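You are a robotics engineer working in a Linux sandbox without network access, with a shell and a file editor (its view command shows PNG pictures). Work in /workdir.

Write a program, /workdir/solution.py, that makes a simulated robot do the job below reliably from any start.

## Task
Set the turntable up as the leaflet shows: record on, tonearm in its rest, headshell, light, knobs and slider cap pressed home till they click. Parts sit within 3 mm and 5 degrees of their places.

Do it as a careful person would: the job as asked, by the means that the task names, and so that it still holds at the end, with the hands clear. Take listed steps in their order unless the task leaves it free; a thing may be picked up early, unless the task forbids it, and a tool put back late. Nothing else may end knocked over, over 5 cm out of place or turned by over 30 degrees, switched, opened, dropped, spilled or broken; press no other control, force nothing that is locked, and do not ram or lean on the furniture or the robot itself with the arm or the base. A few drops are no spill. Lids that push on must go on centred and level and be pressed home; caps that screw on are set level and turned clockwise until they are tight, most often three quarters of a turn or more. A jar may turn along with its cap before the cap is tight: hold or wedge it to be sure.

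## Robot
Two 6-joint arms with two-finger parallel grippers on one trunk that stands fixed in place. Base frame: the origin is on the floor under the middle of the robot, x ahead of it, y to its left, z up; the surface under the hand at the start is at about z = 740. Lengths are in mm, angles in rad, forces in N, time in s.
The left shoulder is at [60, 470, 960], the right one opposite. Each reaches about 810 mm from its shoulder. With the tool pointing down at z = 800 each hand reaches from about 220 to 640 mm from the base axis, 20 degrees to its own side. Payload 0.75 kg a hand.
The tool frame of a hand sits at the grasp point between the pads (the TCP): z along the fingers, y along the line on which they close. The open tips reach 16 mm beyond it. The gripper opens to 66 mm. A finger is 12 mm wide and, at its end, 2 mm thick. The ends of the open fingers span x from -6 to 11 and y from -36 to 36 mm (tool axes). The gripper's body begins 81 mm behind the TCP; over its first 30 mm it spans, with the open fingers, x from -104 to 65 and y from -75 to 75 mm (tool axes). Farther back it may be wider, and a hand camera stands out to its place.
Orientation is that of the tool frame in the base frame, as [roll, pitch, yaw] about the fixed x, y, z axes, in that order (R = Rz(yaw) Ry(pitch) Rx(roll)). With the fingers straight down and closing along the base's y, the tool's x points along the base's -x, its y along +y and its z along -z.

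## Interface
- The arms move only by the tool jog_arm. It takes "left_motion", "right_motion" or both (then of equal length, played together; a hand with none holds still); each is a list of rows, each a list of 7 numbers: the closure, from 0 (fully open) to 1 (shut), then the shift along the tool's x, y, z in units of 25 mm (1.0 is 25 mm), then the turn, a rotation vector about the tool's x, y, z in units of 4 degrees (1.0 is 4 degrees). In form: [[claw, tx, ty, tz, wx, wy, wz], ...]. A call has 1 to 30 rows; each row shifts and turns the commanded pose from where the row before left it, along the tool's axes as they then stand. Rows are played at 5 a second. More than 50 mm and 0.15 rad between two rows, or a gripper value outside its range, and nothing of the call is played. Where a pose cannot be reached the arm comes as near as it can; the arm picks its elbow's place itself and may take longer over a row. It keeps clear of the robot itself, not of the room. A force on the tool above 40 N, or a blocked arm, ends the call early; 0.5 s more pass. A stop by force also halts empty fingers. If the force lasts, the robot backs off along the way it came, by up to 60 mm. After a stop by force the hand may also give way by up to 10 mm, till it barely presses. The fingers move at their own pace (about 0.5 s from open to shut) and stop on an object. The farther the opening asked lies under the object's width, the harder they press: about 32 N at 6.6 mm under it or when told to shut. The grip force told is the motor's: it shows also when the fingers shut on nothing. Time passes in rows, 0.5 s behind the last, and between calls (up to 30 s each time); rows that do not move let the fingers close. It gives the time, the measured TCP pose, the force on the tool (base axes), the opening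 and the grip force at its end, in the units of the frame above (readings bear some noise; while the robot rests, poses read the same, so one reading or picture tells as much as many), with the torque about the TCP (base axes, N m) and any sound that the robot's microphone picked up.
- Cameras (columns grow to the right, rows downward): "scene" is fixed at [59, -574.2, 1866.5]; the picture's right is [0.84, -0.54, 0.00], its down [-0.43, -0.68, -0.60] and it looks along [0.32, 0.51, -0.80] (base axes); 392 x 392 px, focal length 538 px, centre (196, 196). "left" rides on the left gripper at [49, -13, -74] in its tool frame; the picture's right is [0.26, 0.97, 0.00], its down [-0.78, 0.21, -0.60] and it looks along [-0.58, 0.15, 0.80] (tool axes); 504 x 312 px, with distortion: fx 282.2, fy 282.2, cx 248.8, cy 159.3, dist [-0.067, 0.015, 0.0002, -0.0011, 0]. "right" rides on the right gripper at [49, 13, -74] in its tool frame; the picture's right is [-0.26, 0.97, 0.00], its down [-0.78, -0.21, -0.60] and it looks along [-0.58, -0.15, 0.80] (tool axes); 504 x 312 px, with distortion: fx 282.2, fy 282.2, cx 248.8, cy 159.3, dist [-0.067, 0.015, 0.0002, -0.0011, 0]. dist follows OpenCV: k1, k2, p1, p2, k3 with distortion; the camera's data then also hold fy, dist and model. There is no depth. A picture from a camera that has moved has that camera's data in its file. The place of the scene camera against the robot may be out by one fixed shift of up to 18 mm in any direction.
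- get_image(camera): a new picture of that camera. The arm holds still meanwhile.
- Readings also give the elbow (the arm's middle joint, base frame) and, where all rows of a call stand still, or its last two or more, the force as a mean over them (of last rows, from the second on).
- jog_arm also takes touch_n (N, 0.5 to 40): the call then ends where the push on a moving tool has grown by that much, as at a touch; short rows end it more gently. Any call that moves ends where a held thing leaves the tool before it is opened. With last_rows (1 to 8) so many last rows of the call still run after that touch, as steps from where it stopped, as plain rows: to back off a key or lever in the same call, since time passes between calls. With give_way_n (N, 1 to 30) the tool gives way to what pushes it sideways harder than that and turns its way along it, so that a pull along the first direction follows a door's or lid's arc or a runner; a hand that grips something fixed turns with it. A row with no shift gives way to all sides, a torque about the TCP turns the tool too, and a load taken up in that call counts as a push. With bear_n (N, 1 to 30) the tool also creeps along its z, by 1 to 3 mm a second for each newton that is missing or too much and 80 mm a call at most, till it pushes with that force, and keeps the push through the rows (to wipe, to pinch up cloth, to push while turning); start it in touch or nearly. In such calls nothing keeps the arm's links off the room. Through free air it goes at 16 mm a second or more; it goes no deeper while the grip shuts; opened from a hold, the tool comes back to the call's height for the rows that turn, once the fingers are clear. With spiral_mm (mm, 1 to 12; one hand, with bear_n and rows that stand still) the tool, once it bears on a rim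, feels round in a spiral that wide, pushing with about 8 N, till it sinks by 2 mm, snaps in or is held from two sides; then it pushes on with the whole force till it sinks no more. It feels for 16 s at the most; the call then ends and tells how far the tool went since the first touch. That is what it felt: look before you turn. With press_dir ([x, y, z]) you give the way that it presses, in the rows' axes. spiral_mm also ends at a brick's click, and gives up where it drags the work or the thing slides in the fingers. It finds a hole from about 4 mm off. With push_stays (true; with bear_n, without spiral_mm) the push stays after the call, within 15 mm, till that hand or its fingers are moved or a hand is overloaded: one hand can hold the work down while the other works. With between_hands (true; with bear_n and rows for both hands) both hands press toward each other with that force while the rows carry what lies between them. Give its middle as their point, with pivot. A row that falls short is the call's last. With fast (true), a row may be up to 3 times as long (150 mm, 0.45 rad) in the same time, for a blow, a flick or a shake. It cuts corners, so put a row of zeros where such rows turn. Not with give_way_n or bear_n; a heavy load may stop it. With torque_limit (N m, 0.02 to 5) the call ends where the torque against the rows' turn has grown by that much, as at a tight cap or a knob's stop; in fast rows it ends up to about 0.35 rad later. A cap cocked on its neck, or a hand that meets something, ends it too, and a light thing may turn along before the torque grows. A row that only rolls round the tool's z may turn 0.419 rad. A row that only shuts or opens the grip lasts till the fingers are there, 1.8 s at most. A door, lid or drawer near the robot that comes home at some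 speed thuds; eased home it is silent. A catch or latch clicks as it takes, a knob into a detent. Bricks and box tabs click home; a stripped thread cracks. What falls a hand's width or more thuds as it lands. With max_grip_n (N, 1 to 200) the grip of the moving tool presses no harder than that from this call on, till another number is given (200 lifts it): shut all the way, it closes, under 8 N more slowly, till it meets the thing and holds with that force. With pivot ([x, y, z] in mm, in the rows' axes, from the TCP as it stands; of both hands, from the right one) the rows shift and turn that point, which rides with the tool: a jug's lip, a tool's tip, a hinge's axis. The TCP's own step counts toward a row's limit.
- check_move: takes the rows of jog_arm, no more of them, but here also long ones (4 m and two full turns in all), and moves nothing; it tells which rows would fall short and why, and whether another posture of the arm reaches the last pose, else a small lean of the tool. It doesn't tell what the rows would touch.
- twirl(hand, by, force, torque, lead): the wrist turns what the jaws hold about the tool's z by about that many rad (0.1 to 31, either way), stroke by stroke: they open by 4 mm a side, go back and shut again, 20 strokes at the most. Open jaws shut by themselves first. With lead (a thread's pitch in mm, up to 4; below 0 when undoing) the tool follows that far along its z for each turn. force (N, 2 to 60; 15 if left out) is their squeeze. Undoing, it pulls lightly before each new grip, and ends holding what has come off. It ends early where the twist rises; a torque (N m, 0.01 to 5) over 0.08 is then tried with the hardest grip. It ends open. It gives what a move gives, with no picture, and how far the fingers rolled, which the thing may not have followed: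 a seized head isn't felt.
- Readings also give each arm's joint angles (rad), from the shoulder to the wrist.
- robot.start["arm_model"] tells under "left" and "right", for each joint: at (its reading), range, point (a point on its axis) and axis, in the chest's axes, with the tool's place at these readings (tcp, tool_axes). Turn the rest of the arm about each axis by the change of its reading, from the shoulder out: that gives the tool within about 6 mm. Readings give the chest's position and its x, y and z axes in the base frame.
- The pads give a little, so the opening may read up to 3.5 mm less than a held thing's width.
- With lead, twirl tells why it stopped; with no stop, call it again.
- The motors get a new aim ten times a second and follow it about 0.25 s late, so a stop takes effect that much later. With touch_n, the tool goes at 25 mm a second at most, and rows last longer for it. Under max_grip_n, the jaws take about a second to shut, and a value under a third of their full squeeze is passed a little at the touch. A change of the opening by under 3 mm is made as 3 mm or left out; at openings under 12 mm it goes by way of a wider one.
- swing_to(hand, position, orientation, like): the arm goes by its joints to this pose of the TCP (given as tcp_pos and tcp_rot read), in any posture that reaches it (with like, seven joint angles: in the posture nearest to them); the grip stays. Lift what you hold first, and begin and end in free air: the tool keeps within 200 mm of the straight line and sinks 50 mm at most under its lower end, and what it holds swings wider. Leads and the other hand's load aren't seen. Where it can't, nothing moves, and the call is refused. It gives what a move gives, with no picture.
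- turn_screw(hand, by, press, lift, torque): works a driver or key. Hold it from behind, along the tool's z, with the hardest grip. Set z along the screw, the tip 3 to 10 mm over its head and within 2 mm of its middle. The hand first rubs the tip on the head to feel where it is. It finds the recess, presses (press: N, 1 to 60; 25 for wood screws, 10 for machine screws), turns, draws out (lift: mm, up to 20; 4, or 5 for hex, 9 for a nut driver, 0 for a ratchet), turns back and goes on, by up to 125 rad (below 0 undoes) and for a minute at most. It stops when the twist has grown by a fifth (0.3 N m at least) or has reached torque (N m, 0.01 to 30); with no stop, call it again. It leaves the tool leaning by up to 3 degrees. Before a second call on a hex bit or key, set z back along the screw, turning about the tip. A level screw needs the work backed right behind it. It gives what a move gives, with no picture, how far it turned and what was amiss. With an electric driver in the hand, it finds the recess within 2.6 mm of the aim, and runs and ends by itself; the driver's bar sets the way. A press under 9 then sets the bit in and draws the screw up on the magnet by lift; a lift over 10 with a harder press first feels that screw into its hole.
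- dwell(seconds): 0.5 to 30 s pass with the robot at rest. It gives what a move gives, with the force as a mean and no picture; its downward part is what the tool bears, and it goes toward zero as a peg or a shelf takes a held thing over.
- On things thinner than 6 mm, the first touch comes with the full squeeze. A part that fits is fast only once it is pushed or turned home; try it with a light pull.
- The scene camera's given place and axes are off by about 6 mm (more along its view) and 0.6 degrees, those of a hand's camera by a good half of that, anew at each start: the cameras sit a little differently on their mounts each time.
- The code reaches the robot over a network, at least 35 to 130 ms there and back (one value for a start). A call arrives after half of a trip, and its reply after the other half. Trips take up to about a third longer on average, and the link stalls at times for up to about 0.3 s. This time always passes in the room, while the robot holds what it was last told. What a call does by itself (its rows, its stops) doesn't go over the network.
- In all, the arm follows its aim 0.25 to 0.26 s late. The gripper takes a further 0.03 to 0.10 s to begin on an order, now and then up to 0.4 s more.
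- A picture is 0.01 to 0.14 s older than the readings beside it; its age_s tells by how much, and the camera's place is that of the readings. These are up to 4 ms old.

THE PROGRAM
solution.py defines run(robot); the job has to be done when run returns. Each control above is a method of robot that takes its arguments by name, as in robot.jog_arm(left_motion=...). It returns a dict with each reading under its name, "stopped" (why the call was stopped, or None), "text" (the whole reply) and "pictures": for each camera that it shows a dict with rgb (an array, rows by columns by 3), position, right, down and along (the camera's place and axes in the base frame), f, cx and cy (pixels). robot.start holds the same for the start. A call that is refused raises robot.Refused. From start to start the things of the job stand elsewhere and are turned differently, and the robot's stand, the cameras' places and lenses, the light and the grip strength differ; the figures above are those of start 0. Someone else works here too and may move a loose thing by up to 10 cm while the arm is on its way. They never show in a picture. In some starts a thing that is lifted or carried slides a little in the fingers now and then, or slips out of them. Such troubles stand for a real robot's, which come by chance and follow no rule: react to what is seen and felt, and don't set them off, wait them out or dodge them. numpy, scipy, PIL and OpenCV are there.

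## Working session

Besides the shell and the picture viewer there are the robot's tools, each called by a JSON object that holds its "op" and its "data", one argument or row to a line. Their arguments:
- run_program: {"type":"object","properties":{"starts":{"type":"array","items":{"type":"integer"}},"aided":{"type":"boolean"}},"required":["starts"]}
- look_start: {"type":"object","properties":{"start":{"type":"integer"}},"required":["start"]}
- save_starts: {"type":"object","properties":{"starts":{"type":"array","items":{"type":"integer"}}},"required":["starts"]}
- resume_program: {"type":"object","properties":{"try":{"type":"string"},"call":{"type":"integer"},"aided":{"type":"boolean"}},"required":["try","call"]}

Start 0 reads:
clock: 0.0
left_tcp_pos: [315.8, 159.3, 1049.5]
left_tcp_rot: [3.126, -0.014, 3.138]
left_ft_force: [0.5, 0.9, -0.2]
left_torque: [-0.01, 0.03, -0.01]
left_gripper_width: 66.0
left_grasp_force: 0.1
left_joint angles: [0.881, 0.159, 0.0, 1.403, 0.0, 1.599, 0.878]
left_elbow: [127.8, 388.0, 1247.0]
right_tcp_pos: [279.0, -70.5, 1054.0]
right_tcp_rot: [-3.124, -0.01, -3.138]
right_ft_force: [0.1, 0.5, 0.3]
right_torque: [0.01, -0.04, -0.04]
right_gripper_width: 66.0
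right_grasp_force: 0.1
right_joint angles: [1.068, 0.361, 0.0, 1.096, 0.002, 1.703, 1.065]
right_elbow: [138.0, -328.0, 1219.9]
chest position: [-0.0, 0.1, 959.9]
chest axes: [[1.0, -0.0002, 0.0], [0.0002, 1.0, 0.0], [0.0, 0.0, 1.0]]
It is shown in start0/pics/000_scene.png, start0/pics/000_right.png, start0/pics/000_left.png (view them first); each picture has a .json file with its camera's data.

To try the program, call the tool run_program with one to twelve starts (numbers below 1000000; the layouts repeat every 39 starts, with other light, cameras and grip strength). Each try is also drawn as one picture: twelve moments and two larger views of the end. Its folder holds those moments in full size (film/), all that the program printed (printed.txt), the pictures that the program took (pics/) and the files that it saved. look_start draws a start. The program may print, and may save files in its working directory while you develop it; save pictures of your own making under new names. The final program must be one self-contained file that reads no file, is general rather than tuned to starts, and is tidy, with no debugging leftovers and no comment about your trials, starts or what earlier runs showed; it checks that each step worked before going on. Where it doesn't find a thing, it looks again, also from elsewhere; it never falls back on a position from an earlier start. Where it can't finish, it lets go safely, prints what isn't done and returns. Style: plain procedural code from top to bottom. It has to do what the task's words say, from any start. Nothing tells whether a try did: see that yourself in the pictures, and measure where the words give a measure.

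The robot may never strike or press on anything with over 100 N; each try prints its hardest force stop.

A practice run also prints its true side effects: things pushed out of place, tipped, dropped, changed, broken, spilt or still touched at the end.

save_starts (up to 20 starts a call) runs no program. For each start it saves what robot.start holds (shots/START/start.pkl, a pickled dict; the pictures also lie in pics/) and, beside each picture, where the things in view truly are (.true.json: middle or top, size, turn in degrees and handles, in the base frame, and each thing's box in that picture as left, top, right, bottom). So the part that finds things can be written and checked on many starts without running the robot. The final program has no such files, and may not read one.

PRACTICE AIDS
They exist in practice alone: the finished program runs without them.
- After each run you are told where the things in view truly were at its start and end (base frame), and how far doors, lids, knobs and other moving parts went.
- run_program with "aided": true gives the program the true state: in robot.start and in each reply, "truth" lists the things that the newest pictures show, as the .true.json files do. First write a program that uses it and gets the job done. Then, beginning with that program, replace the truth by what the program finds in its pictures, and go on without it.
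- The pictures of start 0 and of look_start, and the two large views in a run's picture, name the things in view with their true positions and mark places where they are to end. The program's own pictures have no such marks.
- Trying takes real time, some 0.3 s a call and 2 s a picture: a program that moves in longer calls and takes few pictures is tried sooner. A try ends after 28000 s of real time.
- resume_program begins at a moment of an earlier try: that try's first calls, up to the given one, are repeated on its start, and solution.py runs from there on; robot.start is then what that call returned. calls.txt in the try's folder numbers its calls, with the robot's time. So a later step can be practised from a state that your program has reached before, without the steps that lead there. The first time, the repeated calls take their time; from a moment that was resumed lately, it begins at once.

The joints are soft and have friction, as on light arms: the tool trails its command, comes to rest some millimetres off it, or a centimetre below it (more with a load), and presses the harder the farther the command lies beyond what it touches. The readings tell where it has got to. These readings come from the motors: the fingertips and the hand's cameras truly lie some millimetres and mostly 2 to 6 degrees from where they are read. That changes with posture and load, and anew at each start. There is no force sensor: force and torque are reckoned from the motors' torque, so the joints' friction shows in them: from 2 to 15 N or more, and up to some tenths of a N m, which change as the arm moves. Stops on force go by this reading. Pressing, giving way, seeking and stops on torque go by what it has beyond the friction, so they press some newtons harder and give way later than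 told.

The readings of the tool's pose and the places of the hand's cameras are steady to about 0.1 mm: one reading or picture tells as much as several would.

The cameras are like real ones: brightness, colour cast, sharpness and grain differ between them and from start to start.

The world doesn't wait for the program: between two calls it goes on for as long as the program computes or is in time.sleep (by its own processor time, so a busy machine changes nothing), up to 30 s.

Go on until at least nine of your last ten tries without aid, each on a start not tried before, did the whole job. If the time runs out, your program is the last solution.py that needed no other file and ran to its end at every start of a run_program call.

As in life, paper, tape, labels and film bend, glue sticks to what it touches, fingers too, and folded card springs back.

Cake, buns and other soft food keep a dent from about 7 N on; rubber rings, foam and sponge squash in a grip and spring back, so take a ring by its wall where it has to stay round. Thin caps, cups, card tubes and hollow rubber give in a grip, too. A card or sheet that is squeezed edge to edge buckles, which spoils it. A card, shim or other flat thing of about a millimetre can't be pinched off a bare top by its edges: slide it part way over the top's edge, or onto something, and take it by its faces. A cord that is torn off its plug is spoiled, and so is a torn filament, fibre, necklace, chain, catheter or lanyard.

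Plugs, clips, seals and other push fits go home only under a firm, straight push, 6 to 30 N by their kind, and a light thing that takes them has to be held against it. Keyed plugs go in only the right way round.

```bash
cd /workdir; ls -laR . | head -50; cat start0/pics/*.json; nproc; free -g; python3 -V; pip list 2>/dev/null
```

```text
.:
total 16
drwxr-xr-x  4 agent agent 4096 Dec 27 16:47 .
drwxr-xr-x 22 root  root  4096 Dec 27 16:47 ..
drwxr-xr-x  2 agent agent 4096 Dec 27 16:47 pics
drwxr-xr-x  3 agent agent 4096 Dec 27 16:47 start0

./pics:
total 8
drwxr-xr-x 2 agent agent 4096 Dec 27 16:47 .
drwxr-xr-x 4 agent agent 4096 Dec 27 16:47 ..

./start0:
total 12
drwxr-xr-x 3 agent agent 4096 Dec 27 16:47 .
drwxr-xr-x 4 agent agent 4096 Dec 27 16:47 ..
drwxr-xr-x 2 agent agent 4096 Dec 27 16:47 pics

./start0/pics:
total 752
drwxr-xr-x 2 agent agent   4096 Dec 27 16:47 .
drwxr-xr-x 3 agent agent   4096 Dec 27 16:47 ..
-rw-r--r-- 1 agent agent    272 Jan  1  1970 000_left.json
-rw-r--r-- 1 agent agent 232832 Jan  1  1970 000_left.png
-rw-r--r-- 1 agent agent    272 Jan  1  1970 000_right.json
-rw-r--r-- 1 agent agent 236993 Jan  1  1970 000_right.png
-rw-r--r-- 1 agent agent    195 Jan  1  1970 000_scene.json
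-rw-r--r-- 1 agent agent 275164 Jan  1  1970 000_scene.png
{"position": [268.2, 146.1, 1124.0], "right": [-0.2522, 0.9675, 0.0189], "down": [0.7841, 0.193, 0.5899], "along": [0.5671, 0.1635, -0.8072], "f": 282.2, "cx": 248.8, "cy": 159.3, "fy": 282.2, "dist": [-0.067, 0.015, 0.0002, -0.0011, 0], "model": "radial", "age_s": 0.039}{"position": [231.7, -56.2, 1128.5], "right": [0.2518, 0.9677, -0.0181], "down": [0.7822, -0.1924, 0.5926], "along": [0.57, -0.1634, -0.8053], "f": 282.2, "cx": 248.8, "cy": 159.3, "fy": 282.2, "dist": [-0.067, 0.015, 0.0002, -0.0011, 0], "model": "radial", "age_s": 0.04}{"position": [59.0, -574.2, 1866.5], "right": [0.8446, -0.5354, 0.0], "down": [-0.4289, -0.6766, -0.5986], "along": [0.3205, 0.5056, -0.801], "f": 538.5, "cx": 196.0, "cy": 196.0, "age_s": 0.078}2
               total        used        free      shared  buff/cache   available
Mem:               3           0           3           0           0           3
Swap:              0           0           0
Python 3.13.15
```

View /workdir/start0/pics/000_scene.png

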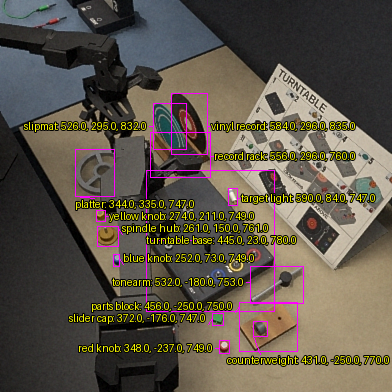

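View /workdir/start0/pics/000_right.png

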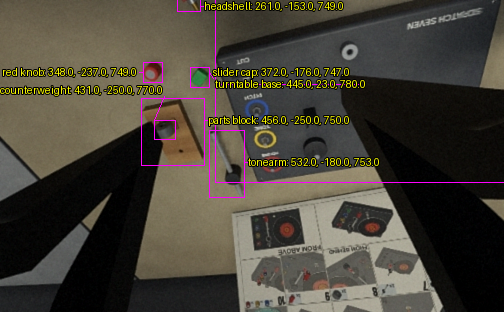

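View /workdir/start0/pics/000_left.png

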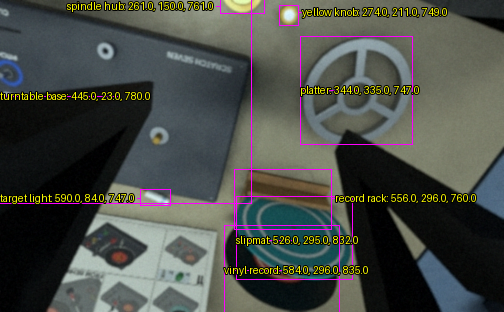

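{"op": "save_starts", "data": {
  "starts": [0,1,2,3,4,5,6,7,8,9,10,11,12,13,14,15,16,17,18,19]
}}

```text
shots/0: start.pkl, pics/000_scene.true.json, pics/000_right.true.json, pics/000_left.true.json
shots/1: start.pkl, pics/000_scene.true.json, pics/000_right.true.json, pics/000_left.true.json
shots/2: start.pkl, pics/000_scene.true.json, pics/000_right.true.json, pics/000_left.true.json
shots/3: start.pkl, pics/000_scene.true.json, pics/000_right.true.json, pics/000_left.true.json
shots/4: start.pkl, pics/000_scene.true.json, pics/000_right.true.json, pics/000_left.true.json
shots/5: start.pkl, pics/000_scene.true.json, pics/000_right.true.json, pics/000_left.true.json
shots/6: start.pkl, pics/000_scene.true.json, pics/000_right.true.json, pics/000_left.true.json
shots/7: start.pkl, pics/000_scene.true.json, pics/000_right.true.json, pics/000_left.true.json
shots/8: start.pkl, pics/000_scene.true.json, pics/000_right.true.json, pics/000_left.true.json
shots/9: start.pkl, pics/000_scene.true.json, pics/000_right.true.json, pics/000_left.true.json
shots/10: start.pkl, pics/000_scene.true.json, pics/000_right.true.json, pics/000_left.true.json
shots/11: start.pkl, pics/000_scene.true.json, pics/000_right.true.json, pics/000_left.true.json
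shots/12: start.pkl, pics/000_scene.true.json, pics/000_right.true.json, pics/000_left.true.json
shots/13: start.pkl, pics/000_scene.true.json, pics/000_right.true.json, pics/000_left.true.json
shots/14: start.pkl, pics/000_scene.true.json, pics/000_right.true.json, pics/000_left.true.json
shots/15: start.pkl, pics/000_scene.true.json, pics/000_right.true.json, pics/000_left.true.json
shots/16: start.pkl, pics/000_scene.true.json, pics/000_right.true.json, pics/000_left.true.json
shots/17: start.pkl, pics/000_scene.true.json, pics/000_right.true.json, pics/000_left.true.json
shots/18: start.pkl, pics/000_scene.true.json, pics/000_right.true.json, pics/000_left.true.json
shots/19: start.pkl, pics/000_scene.true.json, pics/000_right.true.json, pics/000_left.true.json
```

{"op": "look_start", "data": {
  "start": 1
}}

```text
clock: 0.0
left_tcp_pos: [287.2, 30.4, 1049.0]
left_tcp_rot: [3.121, -0.012, 3.135]
left_ft_force: [0.4, 0.1, 0.9]
left_torque: [0.03, 0.01, 0.02]
left_gripper_width: 66.0
left_grasp_force: 0.2
left_joint angles: [1.093, 0.545, 0.0, 0.815, 0.002, 1.806, 1.087]
left_elbow: [155.1, 286.9, 1186.0]
right_tcp_pos: [434.1, -408.4, 997.5]
right_tcp_rot: [-3.138, -0.019, -3.14]
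right_ft_force: [-0.3, -0.5, -0.2]
right_torque: [0.04, -0.01, -0.02]
right_gripper_width: 66.0
right_grasp_force: 0.0
right_joint angles: [0.164, 0.098, 0.0, 1.66, 0.0, 1.405, 0.161]
right_elbow: [147.0, -456.2, 1253.1]
chest position: [0.1, 0.1, 960.1]
chest axes: [[1.0, -0.0002, 0.0], [0.0002, 1.0, 0.0], [0.0, 0.0, 1.0]]
pictures: runs/002_start1/pics/000_scene.png, runs/002_start1/pics/000_right.png, runs/002_start1/pics/000_left.png
```

View /workdir/runs/002_start1/pics/000_scene.png

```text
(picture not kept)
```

{"op": "save_starts", "data": {
  "starts": [20,21,22,23,24,25,26,27,28,29,30,31,32,33,34,35,36,37,38,39]
}}

```text
shots/20: start.pkl, pics/000_scene.true.json, pics/000_right.true.json, pics/000_left.true.json
shots/21: start.pkl, pics/000_scene.true.json, pics/000_right.true.json, pics/000_left.true.json
shots/22: start.pkl, pics/000_scene.true.json, pics/000_right.true.json, pics/000_left.true.json
shots/23: start.pkl, pics/000_scene.true.json, pics/000_right.true.json, pics/000_left.true.json
shots/24: start.pkl, pics/000_scene.true.json, pics/000_right.true.json, pics/000_left.true.json
shots/25: start.pkl, pics/000_scene.true.json, pics/000_right.true.json, pics/000_left.true.json
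shots/26: start.pkl, pics/000_scene.true.json, pics/000_right.true.json, pics/000_left.true.json
shots/27: start.pkl, pics/000_scene.true.json, pics/000_right.true.json, pics/000_left.true.json
shots/28: start.pkl, pics/000_scene.true.json, pics/000_right.true.json, pics/000_left.true.json
shots/29: start.pkl, pics/000_scene.true.json, pics/000_right.true.json, pics/000_left.true.json
shots/30: start.pkl, pics/000_scene.true.json, pics/000_right.true.json, pics/000_left.true.json
shots/31: start.pkl, pics/000_scene.true.json, pics/000_right.true.json, pics/000_left.true.json
shots/32: start.pkl, pics/000_scene.true.json, pics/000_right.true.json, pics/000_left.true.json
shots/33: start.pkl, pics/000_scene.true.json, pics/000_right.true.json, pics/000_left.true.json
shots/34: start.pkl, pics/000_scene.true.json, pics/000_right.true.json, pics/000_left.true.json
shots/35: start.pkl, pics/000_scene.true.json, pics/000_right.true.json, pics/000_left.true.json
shots/36: start.pkl, pics/000_scene.true.json, pics/000_right.true.json, pics/000_left.true.json
shots/37: start.pkl, pics/000_scene.true.json, pics/000_right.true.json, pics/000_left.true.json
shots/38: start.pkl, pics/000_scene.true.json, pics/000_right.true.json, pics/000_left.true.json
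shots/39: start.pkl, pics/000_scene.true.json, pics/000_right.true.json, pics/000_left.true.json
```

```bash
cd /workdir; mkdir -p v; cat > summ.py <<'E'
import json,pickle,glob,numpy as np
for s in range(40):
    th={}
    for c in ['scene','left','right']:
        for t in json.load(open(f'shots/{s}/pics/000_{c}.true.json'))['things']: th[t['name']]=t
    d=pickle.load(open(f'shots/{s}/start.pkl','rb'))
    print('==',s,d['pictures']['scene']['position'],d['pictures']['scene']['f'],d['pictures']['scene']['rgb'].shape,d['pictures']['left']['f'],d['pictures']['left']['rgb'].shape, d['arm_model']['left']['point'][1],d['chest position'])
    if s<6:
      for n,t in th.items(): print('  ',n,t['centre'],t['size'],t['yaw'],t['tilt'],t['foot_top_z'],{k:v for k,v in t.items() if k not in ('name','centre','size','yaw','tilt','foot_top_z','box')})
    else: print('   ',[ (n,t['centre'],t['yaw']) for n,t in th.items() if n in ('turntable base','record rack','parts block')], len(th))
E
python3 summ.py
```

```text
== 0 [  59.  -574.2 1866.5] 538.5 (392, 392, 3) 282.2 (312, 504, 3) [60.0, 470.0, 0.0] [-0.0, 0.1, 959.9]
   turntable base [445.0, 23.0, 780.0] [320.0, 220.0, 81.0] -89.0 0 [740.0, 821.0] {}
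   spindle hub [261.0, 150.0, 761.0] [52.0, 52.0, 42.0] -90.0 0 [740.0, 782.0] {}
   platter [344.0, 335.0, 747.0] [150.0, 150.0, 15.0] 169.0 0 [740.0, 755.0] {}
   slipmat [526.0, 295.0, 832.0] [168.0, 168.0, 2.0] -89.0 90 [748.0, 916.0] {}
   vinyl record [584.0, 296.0, 835.0] [175.0, 175.0, 2.0] -89.0 91 [748.0, 923.0] {}
   tonearm [532.0, -180.0, 753.0] [28.0, 27.0, 150.0] -87.0 90 [740.0, 767.0] {}
   counterweight [431.0, -250.0, 770.0] [28.0, 28.0, 16.0] -91.0 90 [755.0, 785.0] {}
   headshell [261.0, -153.0, 749.0] [18.0, 18.0, 56.0] -76.0 90 [740.0, 758.0] {}
   target light [590.0, 84.0, 747.0] [14.0, 14.0, 51.0] 75.0 90 [740.0, 754.0] {}
   red knob [348.0, -237.0, 749.0] [21.0, 21.0, 19.0] 176.0 0 [740.0, 759.0] {}
   yellow knob [274.0, 211.0, 749.0] [21.0, 21.0, 19.0] 7.0 0 [740.0, 759.0] {}
   blue knob [252.0, 73.0, 749.0] [21.0, 21.0, 19.0] -176.0 0 [740.0, 759.0] {}
   slider cap [372.0, -176.0, 747.0] [14.0, 22.0, 17.0] 38.0 90 [740.0, 754.0] {}
   parts block [456.0, -250.0, 750.0] [60.0, 110.0, 20.0] -91.0 0 [740.0, 759.0] {}
   record rack [556.0, 296.0, 760.0] [140.0, 110.0, 40.0] -89.0 0 [740.0, 780.0] {}
== 1 [ 174.8  694.1 1354. ] 409.7 (392, 392, 3) 282.2 (312, 504, 3) [60.0, 470.0, 0.0] [0.1, 0.1, 960.1]
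   turntable base [444.0, -72.0, 780.0] [320.0, 220.0, 81.0] -85.0 0 [740.0, 821.0] {}
   spindle hub [224.0, -39.0, 761.0] [52.0, 52.0, 42.0] 52.0 0 [740.0, 782.0] {}
   platter [306.0, 262.0, 747.0] [150.0, 150.0, 15.0] -179.0 0 [740.0, 755.0] {}
   slipmat [444.0, 210.0, 832.0] [168.0, 168.0, 2.0] -88.0 90 [748.0, 916.0] {}
   single adapter [247.0, 127.0, 748.0] [37.0, 37.0, 16.0] -120.0 0 [740.0, 756.0] {}
   vinyl record [503.0, 212.0, 835.0] [175.0, 175.0, 2.0] -88.0 91 [748.0, 923.0] {}
   tonearm [435.0, -280.0, 753.0] [28.0, 27.0, 150.0] -90.0 90 [740.0, 767.0] {}
   counterweight [406.0, -387.0, 770.0] [28.0, 28.0, 16.0] -123.0 90 [755.0, 785.0] {}
   headshell [312.0, -313.0, 749.0] [18.0, 18.0, 56.0] -104.0 90 [740.0, 758.0] {}
   target light [489.0, -323.0, 747.0] [14.0, 14.0, 51.0] 178.0 90 [740.0, 754.0] {}
   red knob [295.0, -398.0, 749.0] [21.0, 21.0, 19.0] -48.0 0 [740.0, 759.0] {}
   yellow knob [318.0, 150.0, 749.0] [21.0, 21.0, 19.0] 119.0 0 [740.0, 759.0] {}
   blue knob [237.0, -113.0, 749.0] [21.0, 21.0, 19.0] -54.0 0 [740.0, 759.0] {}
   slider cap [270.0, -190.0, 747.0] [14.0, 22.0, 17.0] -60.0 90 [740.0, 754.0] {}
   parts block [427.0, -400.0, 750.0] [60.0, 110.0, 20.0] -123.0 0 [740.0, 759.0] {}
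   record rack [474.0, 211.0, 760.0] [140.0, 110.0, 40.0] -88.0 0 [740.0, 780.0] {}
== 2 [   83.9 -1041.9  1531.7] 538.5 (392, 392, 3) 282.2 (312, 504, 3) [60.0, 470.0, 0.0] [-0.0, -0.0, 960.0]
   turntable base [523.0, 13.0, 780.0] [320.0, 220.0, 81.0] -94.0 0 [740.0, 821.0] {}
   spindle hub [319.0, 113.0, 761.0] [52.0, 52.0, 42.0] 148.0 0 [740.0, 782.0] {}
   platter [366.0, 302.0, 747.0] [150.0, 150.0, 15.0] -94.0 0 [740.0, 755.0] {}
   slipmat [523.0, 329.0, 832.0] [168.0, 168.0, 2.0] -94.0 90 [748.0, 916.0] {}
   single adapter [332.0, 17.0, 748.0] [37.0, 37.0, 16.0] -176.0 0 [740.0, 756.0] {}
   vinyl record [581.0, 325.0, 835.0] [175.0, 175.0, 2.0] -94.0 91 [748.0, 923.0] {}
   tonearm [525.0, -190.0, 753.0] [28.0, 27.0, 150.0] -86.0 90 [740.0, 767.0] {}
   counterweight [546.0, -259.0, 770.0] [28.0, 28.0, 16.0] -89.0 90 [755.0, 785.0] {}
   headshell [350.0, -158.0, 749.0] [18.0, 18.0, 56.0] -93.0 90 [740.0, 758.0] {}
   target light [331.0, -285.0, 747.0] [14.0, 14.0, 51.0] -79.0 90 [740.0, 754.0] {}
   red knob [663.0, -317.0, 749.0] [21.0, 21.0, 19.0] 99.0 0 [740.0, 759.0] {}
   yellow knob [334.0, -116.0, 749.0] [21.0, 21.0, 19.0] 89.0 0 [740.0, 759.0] {}
   blue knob [331.0, -201.0, 749.0] [21.0, 21.0, 19.0] -125.0 0 [740.0, 759.0] {}
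   slider cap [377.0, -278.0, 747.0] [14.0, 22.0, 17.0] -118.0 90 [740.0, 754.0] {}
   record rack [553.0, 327.0, 760.0] [140.0, 110.0, 40.0] -94.0 0 [740.0, 780.0] {}
   parts block [571.0, -257.0, 750.0] [60.0, 110.0, 20.0] -89.0 0 [740.0, 759.0] {}
== 3 [ 388.  1093.1 1543.7] 538.5 (392, 392, 3) 282.2 (312, 504, 3) [60.0, 470.0, 0.0] [-0.2, 0.1, 960.1]
   turntable base [518.0, -42.0, 780.0] [320.0, 220.0, 81.0] -93.0 0 [740.0, 821.0] {}
   spindle hub [352.0, 161.0, 761.0] [52.0, 52.0, 42.0] -167.0 0 [740.0, 782.0] {}
   platter [399.0, 328.0, 747.0] [150.0, 150.0, 15.0] -67.0 0 [740.0, 755.0] {}
   slipmat [551.0, 265.0, 832.0] [168.0, 168.0, 2.0] -82.0 90 [748.0, 916.0] {}
   single adapter [364.0, 75.0, 748.0] [37.0, 37.0, 16.0] -78.0 0 [740.0, 756.0] {}
   vinyl record [608.0, 273.0, 835.0] [175.0, 175.0, 2.0] -82.0 91 [748.0, 923.0] {}
   tonearm [529.0, -257.0, 753.0] [28.0, 27.0, 150.0] -89.0 90 [740.0, 767.0] {}
   counterweight [571.0, -341.0, 770.0] [28.0, 28.0, 16.0] -78.0 90 [755.0, 785.0] {}
   headshell [397.0, -278.0, 749.0] [18.0, 18.0, 56.0] -107.0 90 [740.0, 758.0] {}
   target light [339.0, -299.0, 747.0] [14.0, 14.0, 51.0] -102.0 90 [740.0, 754.0] {}
   red knob [397.0, -410.0, 749.0] [21.0, 21.0, 19.0] -30.0 0 [740.0, 759.0] {}
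   yellow knob [371.0, -200.0, 749.0] [21.0, 21.0, 19.0] 79.0 0 [740.0, 759.0] {}
   blue knob [315.0, -58.0, 749.0] [21.0, 21.0, 19.0] -144.0 0 [740.0, 759.0] {}
   slider cap [295.0, -217.0, 747.0] [14.0, 22.0, 17.0] 86.0 90 [740.0, 754.0] {}
   parts block [595.0, -335.0, 750.0] [60.0, 110.0, 20.0] -78.0 0 [740.0, 759.0] {}
   record rack [580.0, 269.0, 760.0] [140.0, 110.0, 40.0] -82.0 0 [740.0, 780.0] {}
== 4 [  78.  -962.2 1570.2] 538.5 (392, 392, 3) 282.2 (312, 504, 3) [60.0, 470.0, 0.0] [0.1, -0.1, 960.0]
   turntable base [525.0, 35.0, 780.0] [320.0, 220.0, 81.0] -89.0 0 [740.0, 821.0] {}
   spindle hub [340.0, 201.0, 761.0] [52.0, 52.0, 42.0] 11.0 0 [740.0, 782.0] {}
   platter [388.0, 382.0, 747.0] [150.0, 150.0, 15.0] 82.0 0 [740.0, 755.0] {}
   slipmat [551.0, 318.0, 832.0] [168.0, 168.0, 2.0] -73.0 90 [748.0, 916.0] {}
   single adapter [315.0, 101.0, 748.0] [37.0, 37.0, 16.0] 5.0 0 [740.0, 756.0] {}
   vinyl record [607.0, 335.0, 835.0] [175.0, 175.0, 2.0] -73.0 91 [748.0, 923.0] {}
   tonearm [556.0, -177.0, 753.0] [28.0, 27.0, 150.0] -78.0 90 [740.0, 767.0] {}
   counterweight [535.0, -271.0, 770.0] [28.0, 28.0, 16.0] -90.0 90 [755.0, 785.0] {}
   headshell [321.0, -92.0, 749.0] [18.0, 18.0, 56.0] -81.0 90 [740.0, 758.0] {}
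   target light [655.0, -263.0, 747.0] [14.0, 14.0, 51.0] 166.0 90 [740.0, 754.0] {}
   red knob [432.0, -167.0, 749.0] [21.0, 21.0, 19.0] 84.0 0 [740.0, 759.0] {}
   yellow knob [389.0, -237.0, 749.0] [21.0, 21.0, 19.0] -82.0 0 [740.0, 759.0] {}
   blue knob [327.0, -246.0, 749.0] [21.0, 21.0, 19.0] 24.0 0 [740.0, 759.0] {}
   slider cap [587.0, -355.0, 747.0] [14.0, 22.0, 17.0] 105.0 90 [740.0, 754.0] {}
   parts block [560.0, -270.0, 750.0] [60.0, 110.0, 20.0] -90.0 0 [740.0, 759.0] {}
   record rack [580.0, 327.0, 760.0] [140.0, 110.0, 40.0] -73.0 0 [740.0, 780.0] {}
== 5 [ -46.1 -667.  1787.7] 538.5 (392, 392, 3) 282.2 (312, 504, 3) [60.0, 470.0, 0.0] [0.1, -0.1, 959.9]
   turntable base [554.0, 22.0, 780.0] [320.0, 220.0, 81.0] 97.0 0 [740.0, 821.0] {}
   spindle hub [452.0, 243.0, 761.0] [52.0, 52.0, 42.0] 178.0 0 [740.0, 782.0] {}
   platter [418.0, 376.0, 747.0] [150.0, 150.0, 15.0] 86.0 0 [740.0, 755.0] {}
   slipmat [603.0, 307.0, 832.0] [168.0, 168.0, 2.0] -72.0 90 [748.0, 916.0] {}
   single adapter [336.0, 149.0, 748.0] [37.0, 37.0, 16.0] 170.0 0 [740.0, 756.0] {}
   vinyl record [658.0, 325.0, 835.0] [175.0, 175.0, 2.0] -72.0 91 [748.0, 923.0] {}
   tonearm [564.0, -215.0, 753.0] [28.0, 27.0, 150.0] -89.0 90 [740.0, 767.0] {}
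   counterweight [573.0, -285.0, 770.0] [28.0, 28.0, 16.0] -99.0 90 [755.0, 785.0] {}
   headshell [419.0, -184.0, 749.0] [18.0, 18.0, 56.0] -112.0 90 [740.0, 758.0] {}
   target light [478.0, -321.0, 747.0] [14.0, 14.0, 51.0] 118.0 90 [740.0, 754.0] {}
   red knob [353.0, 76.0, 749.0] [21.0, 21.0, 19.0] -16.0 0 [740.0, 759.0] {}
   yellow knob [423.0, -297.0, 749.0] [21.0, 21.0, 19.0] -48.0 0 [740.0, 759.0] {}
   blue knob [344.0, -126.0, 749.0] [21.0, 21.0, 19.0] 75.0 0 [740.0, 759.0] {}
   slider cap [317.0, -6.0, 747.0] [14.0, 22.0, 17.0] -111.0 90 [740.0, 754.0] {}
   parts block [598.0, -288.0, 750.0] [60.0, 110.0, 20.0] -99.0 0 [740.0, 759.0] {}
== 6 [  74.9 -237.8 2117.6] 490.5 (392, 392, 3) 282.2 (312, 504, 3) [60.0, 470.0, 0.0] [0.2, -0.0, 960.0]
    [('turntable base', [537.0, -35.0, 780.0], -86.0), ('parts block', [571.0, -311.0, 750.0], -94.0), ('record rack', [616.0, 265.0, 760.0], -85.0)] 16
== 7 [ 225.   647.7 1390.2] 369.0 (392, 392, 3) 282.2 (312, 504, 3) [60.0, 470.0, 0.0] [-0.0, -0.1, 960.1]
    [('turntable base', [475.0, -81.0, 780.0], 93.0), ('record rack', [542.0, 235.0, 760.0], -98.0), ('parts block', [532.0, -359.0, 750.0], -92.0)] 16
== 8 [ 231.1   57.8 1802.7] 412.0 (392, 392, 3) 282.2 (312, 504, 3) [60.0, 470.0, 0.0] [0.1, 0.0, 959.9]
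    [('turntable base', [497.0, 24.0, 780.0], -97.0), ('parts block', [499.0, -302.0, 750.0], -78.0)] 15
== 9 [ 292.7 -767.1 1373.5] 380.5 (392, 392, 3) 282.2 (312, 504, 3) [60.0, 470.0, 0.0] [-0.2, -0.0, 960.0]
    [('turntable base', [439.0, 19.0, 780.0], -85.0), ('record rack', [493.0, 325.0, 760.0], -106.0), ('parts block', [477.0, -287.0, 750.0], -80.0)] 16
== 10 [ 147.  -953.6 1540.4] 538.5 (392, 392, 3) 282.2 (312, 504, 3) [60.0, 470.0, 0.0] [-0.1, 0.1, 960.0]
    [('turntable base', [540.0, 65.0, 780.0], -82.0), ('record rack', [579.0, 373.0, 760.0], -92.0), ('parts block', [513.0, -221.0, 750.0], -93.0)] 16
== 11 [ 265.   964.9 1801.7] 518.8 (392, 392, 3) 282.2 (312, 504, 3) [60.0, 470.0, 0.0] [-0.0, 0.2, 960.2]
    [('turntable base', [541.0, 132.0, 780.0], -88.0)] 14
== 12 [-142.9  627.6 1885.7] 538.5 (392, 392, 3) 282.2 (312, 504, 3) [60.0, 470.0, 0.0] [0.1, 0.1, 960.0]
    [('turntable base', [405.0, -74.0, 780.0], -90.0), ('parts block', [397.0, -414.0, 750.0], -95.0), ('record rack', [491.0, 223.0, 760.0], -97.0)] 16
== 13 [  78.8 -744.4 1383. ] 488.7 (392, 392, 3) 282.2 (312, 504, 3) [60.0, 470.0, 0.0] [0.1, -0.1, 960.0]
    [('turntable base', [415.0, -30.0, 780.0], -90.0), ('record rack', [496.0, 245.0, 760.0], -83.0), ('parts block', [521.0, -332.0, 750.0], -88.0)] 16
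== 14 [ 224.3 -915.2 1158.8] 481.0 (392, 392, 3) 282.2 (312, 504, 3) [60.0, 470.0, 0.0] [0.0, 0.1, 959.8]
    [('turntable base', [469.0, -47.0, 780.0], 91.0), ('parts block', [465.0, -322.0, 750.0], -89.0)] 16
== 15 [ 162.  -852.4 1183.4] 361.7 (392, 392, 3) 282.2 (312, 504, 3) [60.0, 470.0, 0.0] [0.1, -0.1, 960.0]
    [('turntable base', [542.0, -29.0, 780.0], -93.0), ('parts block', [490.0, -334.0, 750.0], -90.0), ('record rack', [567.0, 259.0, 760.0], -83.0)] 16
== 16 [ 217.4 -891.5 1845.3] 531.5 (392, 392, 3) 282.2 (312, 504, 3) [60.0, 470.0, 0.0] [-0.0, -0.1, 960.1]
    [('turntable base', [476.0, -38.0, 780.0], 91.0), ('record rack', [531.0, 252.0, 760.0], -99.0), ('parts block', [562.0, -330.0, 750.0], -60.0)] 16
== 17 [  81.5 -855.  1371. ] 457.3 (392, 392, 3) 282.2 (312, 504, 3) [60.0, 470.0, 0.0] [-0.0, 0.0, 960.1]
    [('turntable base', [445.0, -78.0, 780.0], -90.0), ('parts block', [448.0, -421.0, 750.0], -99.0), ('record rack', [477.0, 245.0, 760.0], -99.0)] 16
== 18 [ 217.7  944.2 1371.5] 392.9 (392, 392, 3) 282.2 (312, 504, 3) [60.0, 470.0, 0.0] [0.1, -0.1, 960.0]
    [('turntable base', [439.0, 122.0, 780.0], -87.0), ('parts block', [501.0, -172.0, 750.0], -118.0), ('record rack', [548.0, 400.0, 760.0], -120.0)] 16
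== 19 [ 187.7 -672.  1416.8] 407.3 (392, 392, 3) 282.2 (312, 504, 3) [60.0, 470.0, 0.0] [-0.0, 0.2, 960.0]
    [('turntable base', [415.0, -16.0, 780.0], -91.0), ('record rack', [480.0, 260.0, 760.0], -78.0), ('parts block', [492.0, -326.0, 750.0], -115.0)] 16
== 20 [ 161.1 -431.  1613. ] 355.0 (392, 392, 3) 282.2 (312, 504, 3) [60.0, 470.0, 0.0] [-0.1, 0.1, 959.8]
    [('turntable base', [418.0, 128.0, 780.0], -89.0), ('parts block', [481.0, -167.0, 750.0], -88.0), ('record rack', [560.0, 406.0, 760.0], -99.0)] 16
== 21 [ 276.2 -694.6 1414.6] 385.2 (392, 392, 3) 282.2 (312, 504, 3) [60.0, 470.0, 0.0] [0.1, 0.0, 960.0]
    [('turntable base', [500.0, 20.0, 780.0], -88.0), ('parts block', [532.0, -272.0, 750.0], -90.0), ('record rack', [606.0, 313.0, 760.0], -116.0)] 16
== 22 [ 140.2   67.5 1769.3] 401.1 (392, 392, 3) 282.2 (312, 504, 3) [60.0, 470.0, 0.0] [-0.1, -0.1, 959.8]
    [('turntable base', [442.0, 6.0, 780.0], -91.0), ('parts block', [477.0, -263.0, 750.0], -97.0)] 16
== 23 [  80.    56.4 1802.9] 437.3 (392, 392, 3) 282.2 (312, 504, 3) [60.0, 470.0, 0.0] [0.1, 0.1, 960.1]
    [('turntable base', [430.0, 30.0, 780.0], -93.0), ('parts block', [470.0, -282.0, 750.0], -87.0), ('record rack', [487.0, 347.0, 760.0], -103.0)] 16
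== 24 [  222.7 -1119.9  1513.8] 508.5 (392, 392, 3) 282.2 (312, 504, 3) [60.0, 470.0, 0.0] [0.1, 0.0, 960.1]
    [('turntable base', [524.0, -41.0, 780.0], -90.0), ('parts block', [590.0, -321.0, 750.0], -91.0)] 15
== 25 [  86.2  141.5 1777.5] 393.2 (392, 392, 3) 282.2 (312, 504, 3) [60.0, 470.0, 0.0] [0.0, 0.2, 960.0]
    [('turntable base', [448.0, 53.0, 780.0], 92.0), ('parts block', [497.0, -267.0, 750.0], -103.0)] 15
== 26 [ 262.6 -510.  1607.4] 376.3 (392, 392, 3) 282.2 (312, 504, 3) [60.0, 470.0, 0.0] [0.1, 0.1, 959.8]
    [('turntable base', [583.0, 12.0, 780.0], -87.0)] 14
== 27 [  74.4 -787.9 1202.1] 463.2 (392, 392, 3) 282.2 (312, 504, 3) [60.0, 470.0, 0.0] [0.1, 0.1, 959.9]
    [('turntable base', [405.0, -25.0, 780.0], -88.0), ('parts block', [469.0, -343.0, 750.0], -105.0), ('record rack', [478.0, 258.0, 760.0], -85.0)] 16
== 28 [-201.  -493.3 1478.4] 426.0 (392, 392, 3) 282.2 (312, 504, 3) [60.0, 470.0, 0.0] [0.1, 0.0, 960.0]
    [('turntable base', [429.0, 24.0, 780.0], -84.0), ('parts block', [460.0, -308.0, 750.0], -69.0), ('record rack', [452.0, 327.0, 760.0], -98.0)] 16
== 29 [ 253.7 -744.1 1376.1] 415.3 (392, 392, 3) 282.2 (312, 504, 3) [60.0, 470.0, 0.0] [-0.0, -0.1, 960.1]
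    [('turntable base', [519.0, -30.0, 780.0], -84.0), ('parts block', [576.0, -364.0, 750.0], -88.0), ('record rack', [601.0, 288.0, 760.0], -90.0)] 16
== 30 [ 241.2 -657.3 1455. ] 377.7 (392, 392, 3) 282.2 (312, 504, 3) [60.0, 470.0, 0.0] [0.2, -0.1, 960.0]
    [('turntable base', [609.0, -44.0, 780.0], -87.0), ('parts block', [567.0, -362.0, 750.0], -51.0), ('record rack', [641.0, 284.0, 760.0], -96.0)] 16
== 31 [ 180.4 -986.3 1724. ] 538.5 (392, 392, 3) 282.2 (312, 504, 3) [60.0, 470.0, 0.0] [-0.1, -0.1, 959.9]
    [('turntable base', [493.0, 10.0, 780.0], -96.0), ('parts block', [592.0, -260.0, 750.0], -78.0), ('record rack', [564.0, 293.0, 760.0], -85.0)] 16
== 32 [ 370.1 -634.7 1502.1] 366.8 (392, 392, 3) 282.2 (312, 504, 3) [60.0, 470.0, 0.0] [-0.1, -0.2, 959.9]
    [('turntable base', [451.0, 11.0, 780.0], -89.0), ('parts block', [495.0, -270.0, 750.0], -92.0), ('record rack', [541.0, 300.0, 760.0], -107.0)] 15
== 33 [ 421.9 -743.7 1426.8] 383.6 (392, 392, 3) 282.2 (312, 504, 3) [60.0, 470.0, 0.0] [0.1, -0.1, 960.0]
    [('turntable base', [582.0, -45.0, 780.0], -92.0), ('parts block', [623.0, -325.0, 750.0], -80.0), ('record rack', [619.0, 275.0, 760.0], -99.0)] 16
== 34 [ 161.6 -458.9 1621.2] 385.6 (392, 392, 3) 282.2 (312, 504, 3) [60.0, 470.0, 0.0] [-0.1, -0.0, 960.0]
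    [('turntable base', [409.0, 17.0, 780.0], -96.0), ('record rack', [533.0, 294.0, 760.0], -94.0), ('parts block', [396.0, -257.0, 750.0], -91.0)] 16
== 35 [  294.6 -1151.   1933.9] 538.5 (392, 392, 3) 282.2 (312, 504, 3) [60.0, 470.0, 0.0] [-0.1, 0.0, 960.0]
    [('turntable base', [560.0, 56.0, 780.0], -90.0), ('parts block', [582.0, -268.0, 750.0], -79.0)] 15
== 36 [ 156.   934.5 1633.7] 538.5 (392, 392, 3) 282.2 (312, 504, 3) [60.0, 470.0, 0.0] [-0.2, 0.2, 960.0]
    [('turntable base', [535.0, -20.0, 780.0], -89.0), ('parts block', [524.0, -329.0, 750.0], -86.0)] 15
== 37 [  15.2  791.1 1363. ] 457.3 (392, 392, 3) 282.2 (312, 504, 3) [60.0, 470.0, 0.0] [-0.0, 0.2, 959.8]
    [('turntable base', [470.0, 117.0, 780.0], -84.0), ('parts block', [547.0, -188.0, 750.0], -94.0), ('record rack', [515.0, 424.0, 760.0], -104.0)] 16
== 38 [  34.8 -497.9 1899.5] 538.5 (392, 392, 3) 282.2 (312, 504, 3) [60.0, 470.0, 0.0] [-0.1, -0.1, 960.0]
    [('turntable base', [546.0, 123.0, 780.0], -98.0), ('parts block', [566.0, -214.0, 750.0], -61.0)] 15
== 39 [ 185.  -383.1 1600.8] 444.1 (392, 392, 3) 282.2 (312, 504, 3) [60.0, 470.0, 0.0] [0.1, 0.0, 960.1]
    [('turntable base', [445.0, 24.0, 780.0], -89.0), ('record rack', [556.0, 296.0, 760.0], -89.0), ('parts block', [456.0, -250.0, 750.0], -91.0)] 16
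```

```bash
cd /workdir; cat > sheet.py <<'E'
import sys,cv2,numpy as np
def sheet(files,out,cols=3,scale=1.0,labels=None):
    ims=[]
    for i,f in enumerate(files):
        im=cv2.imread(f) if isinstance(f,str) else f
        im=cv2.resize(im,None,fx=scale,fy=scale,interpolation=cv2.INTER_CUBIC)
        l=labels[i] if labels else (f.split('/')[-1] if isinstance(f,str) else str(i))
        cv2.putText(im,l,(3,14),0,0.45,(0,255,255),1)
        ims.append(im)
    h=max(i.shape[0] for i in ims);w=max(i.shape[1] for i in ims)
    rows=(len(ims)+cols-1)//cols
    S=np.zeros((rows*h,cols*w,3),np.uint8)
    for i,im in enumerate(ims): S[i//cols*h:i//cols*h+im.shape[0],i%cols*w:i%cols*w+im.shape[1]]=im
    cv2.imwrite(out,S)
if __name__=='__main__':
    sheet(sys.argv[4:],sys.argv[1],int(sys.argv[2]),float(sys.argv[3]))
E
python3 -c "
from sheet import *
sheet([f'shots/{s}/pics/000_scene.png' for s in range(12)],'v/a.png',4,1.2,[str(s) for s in range(12)])
sheet([f'shots/{s}/pics/000_{c}.png' for s in range(6) for c in ('left','right')],'v/b.png',3,1.2,[f'{s}{c}' for s in range(6) for c in 'lr'])
"
```

```text
(no output)
```

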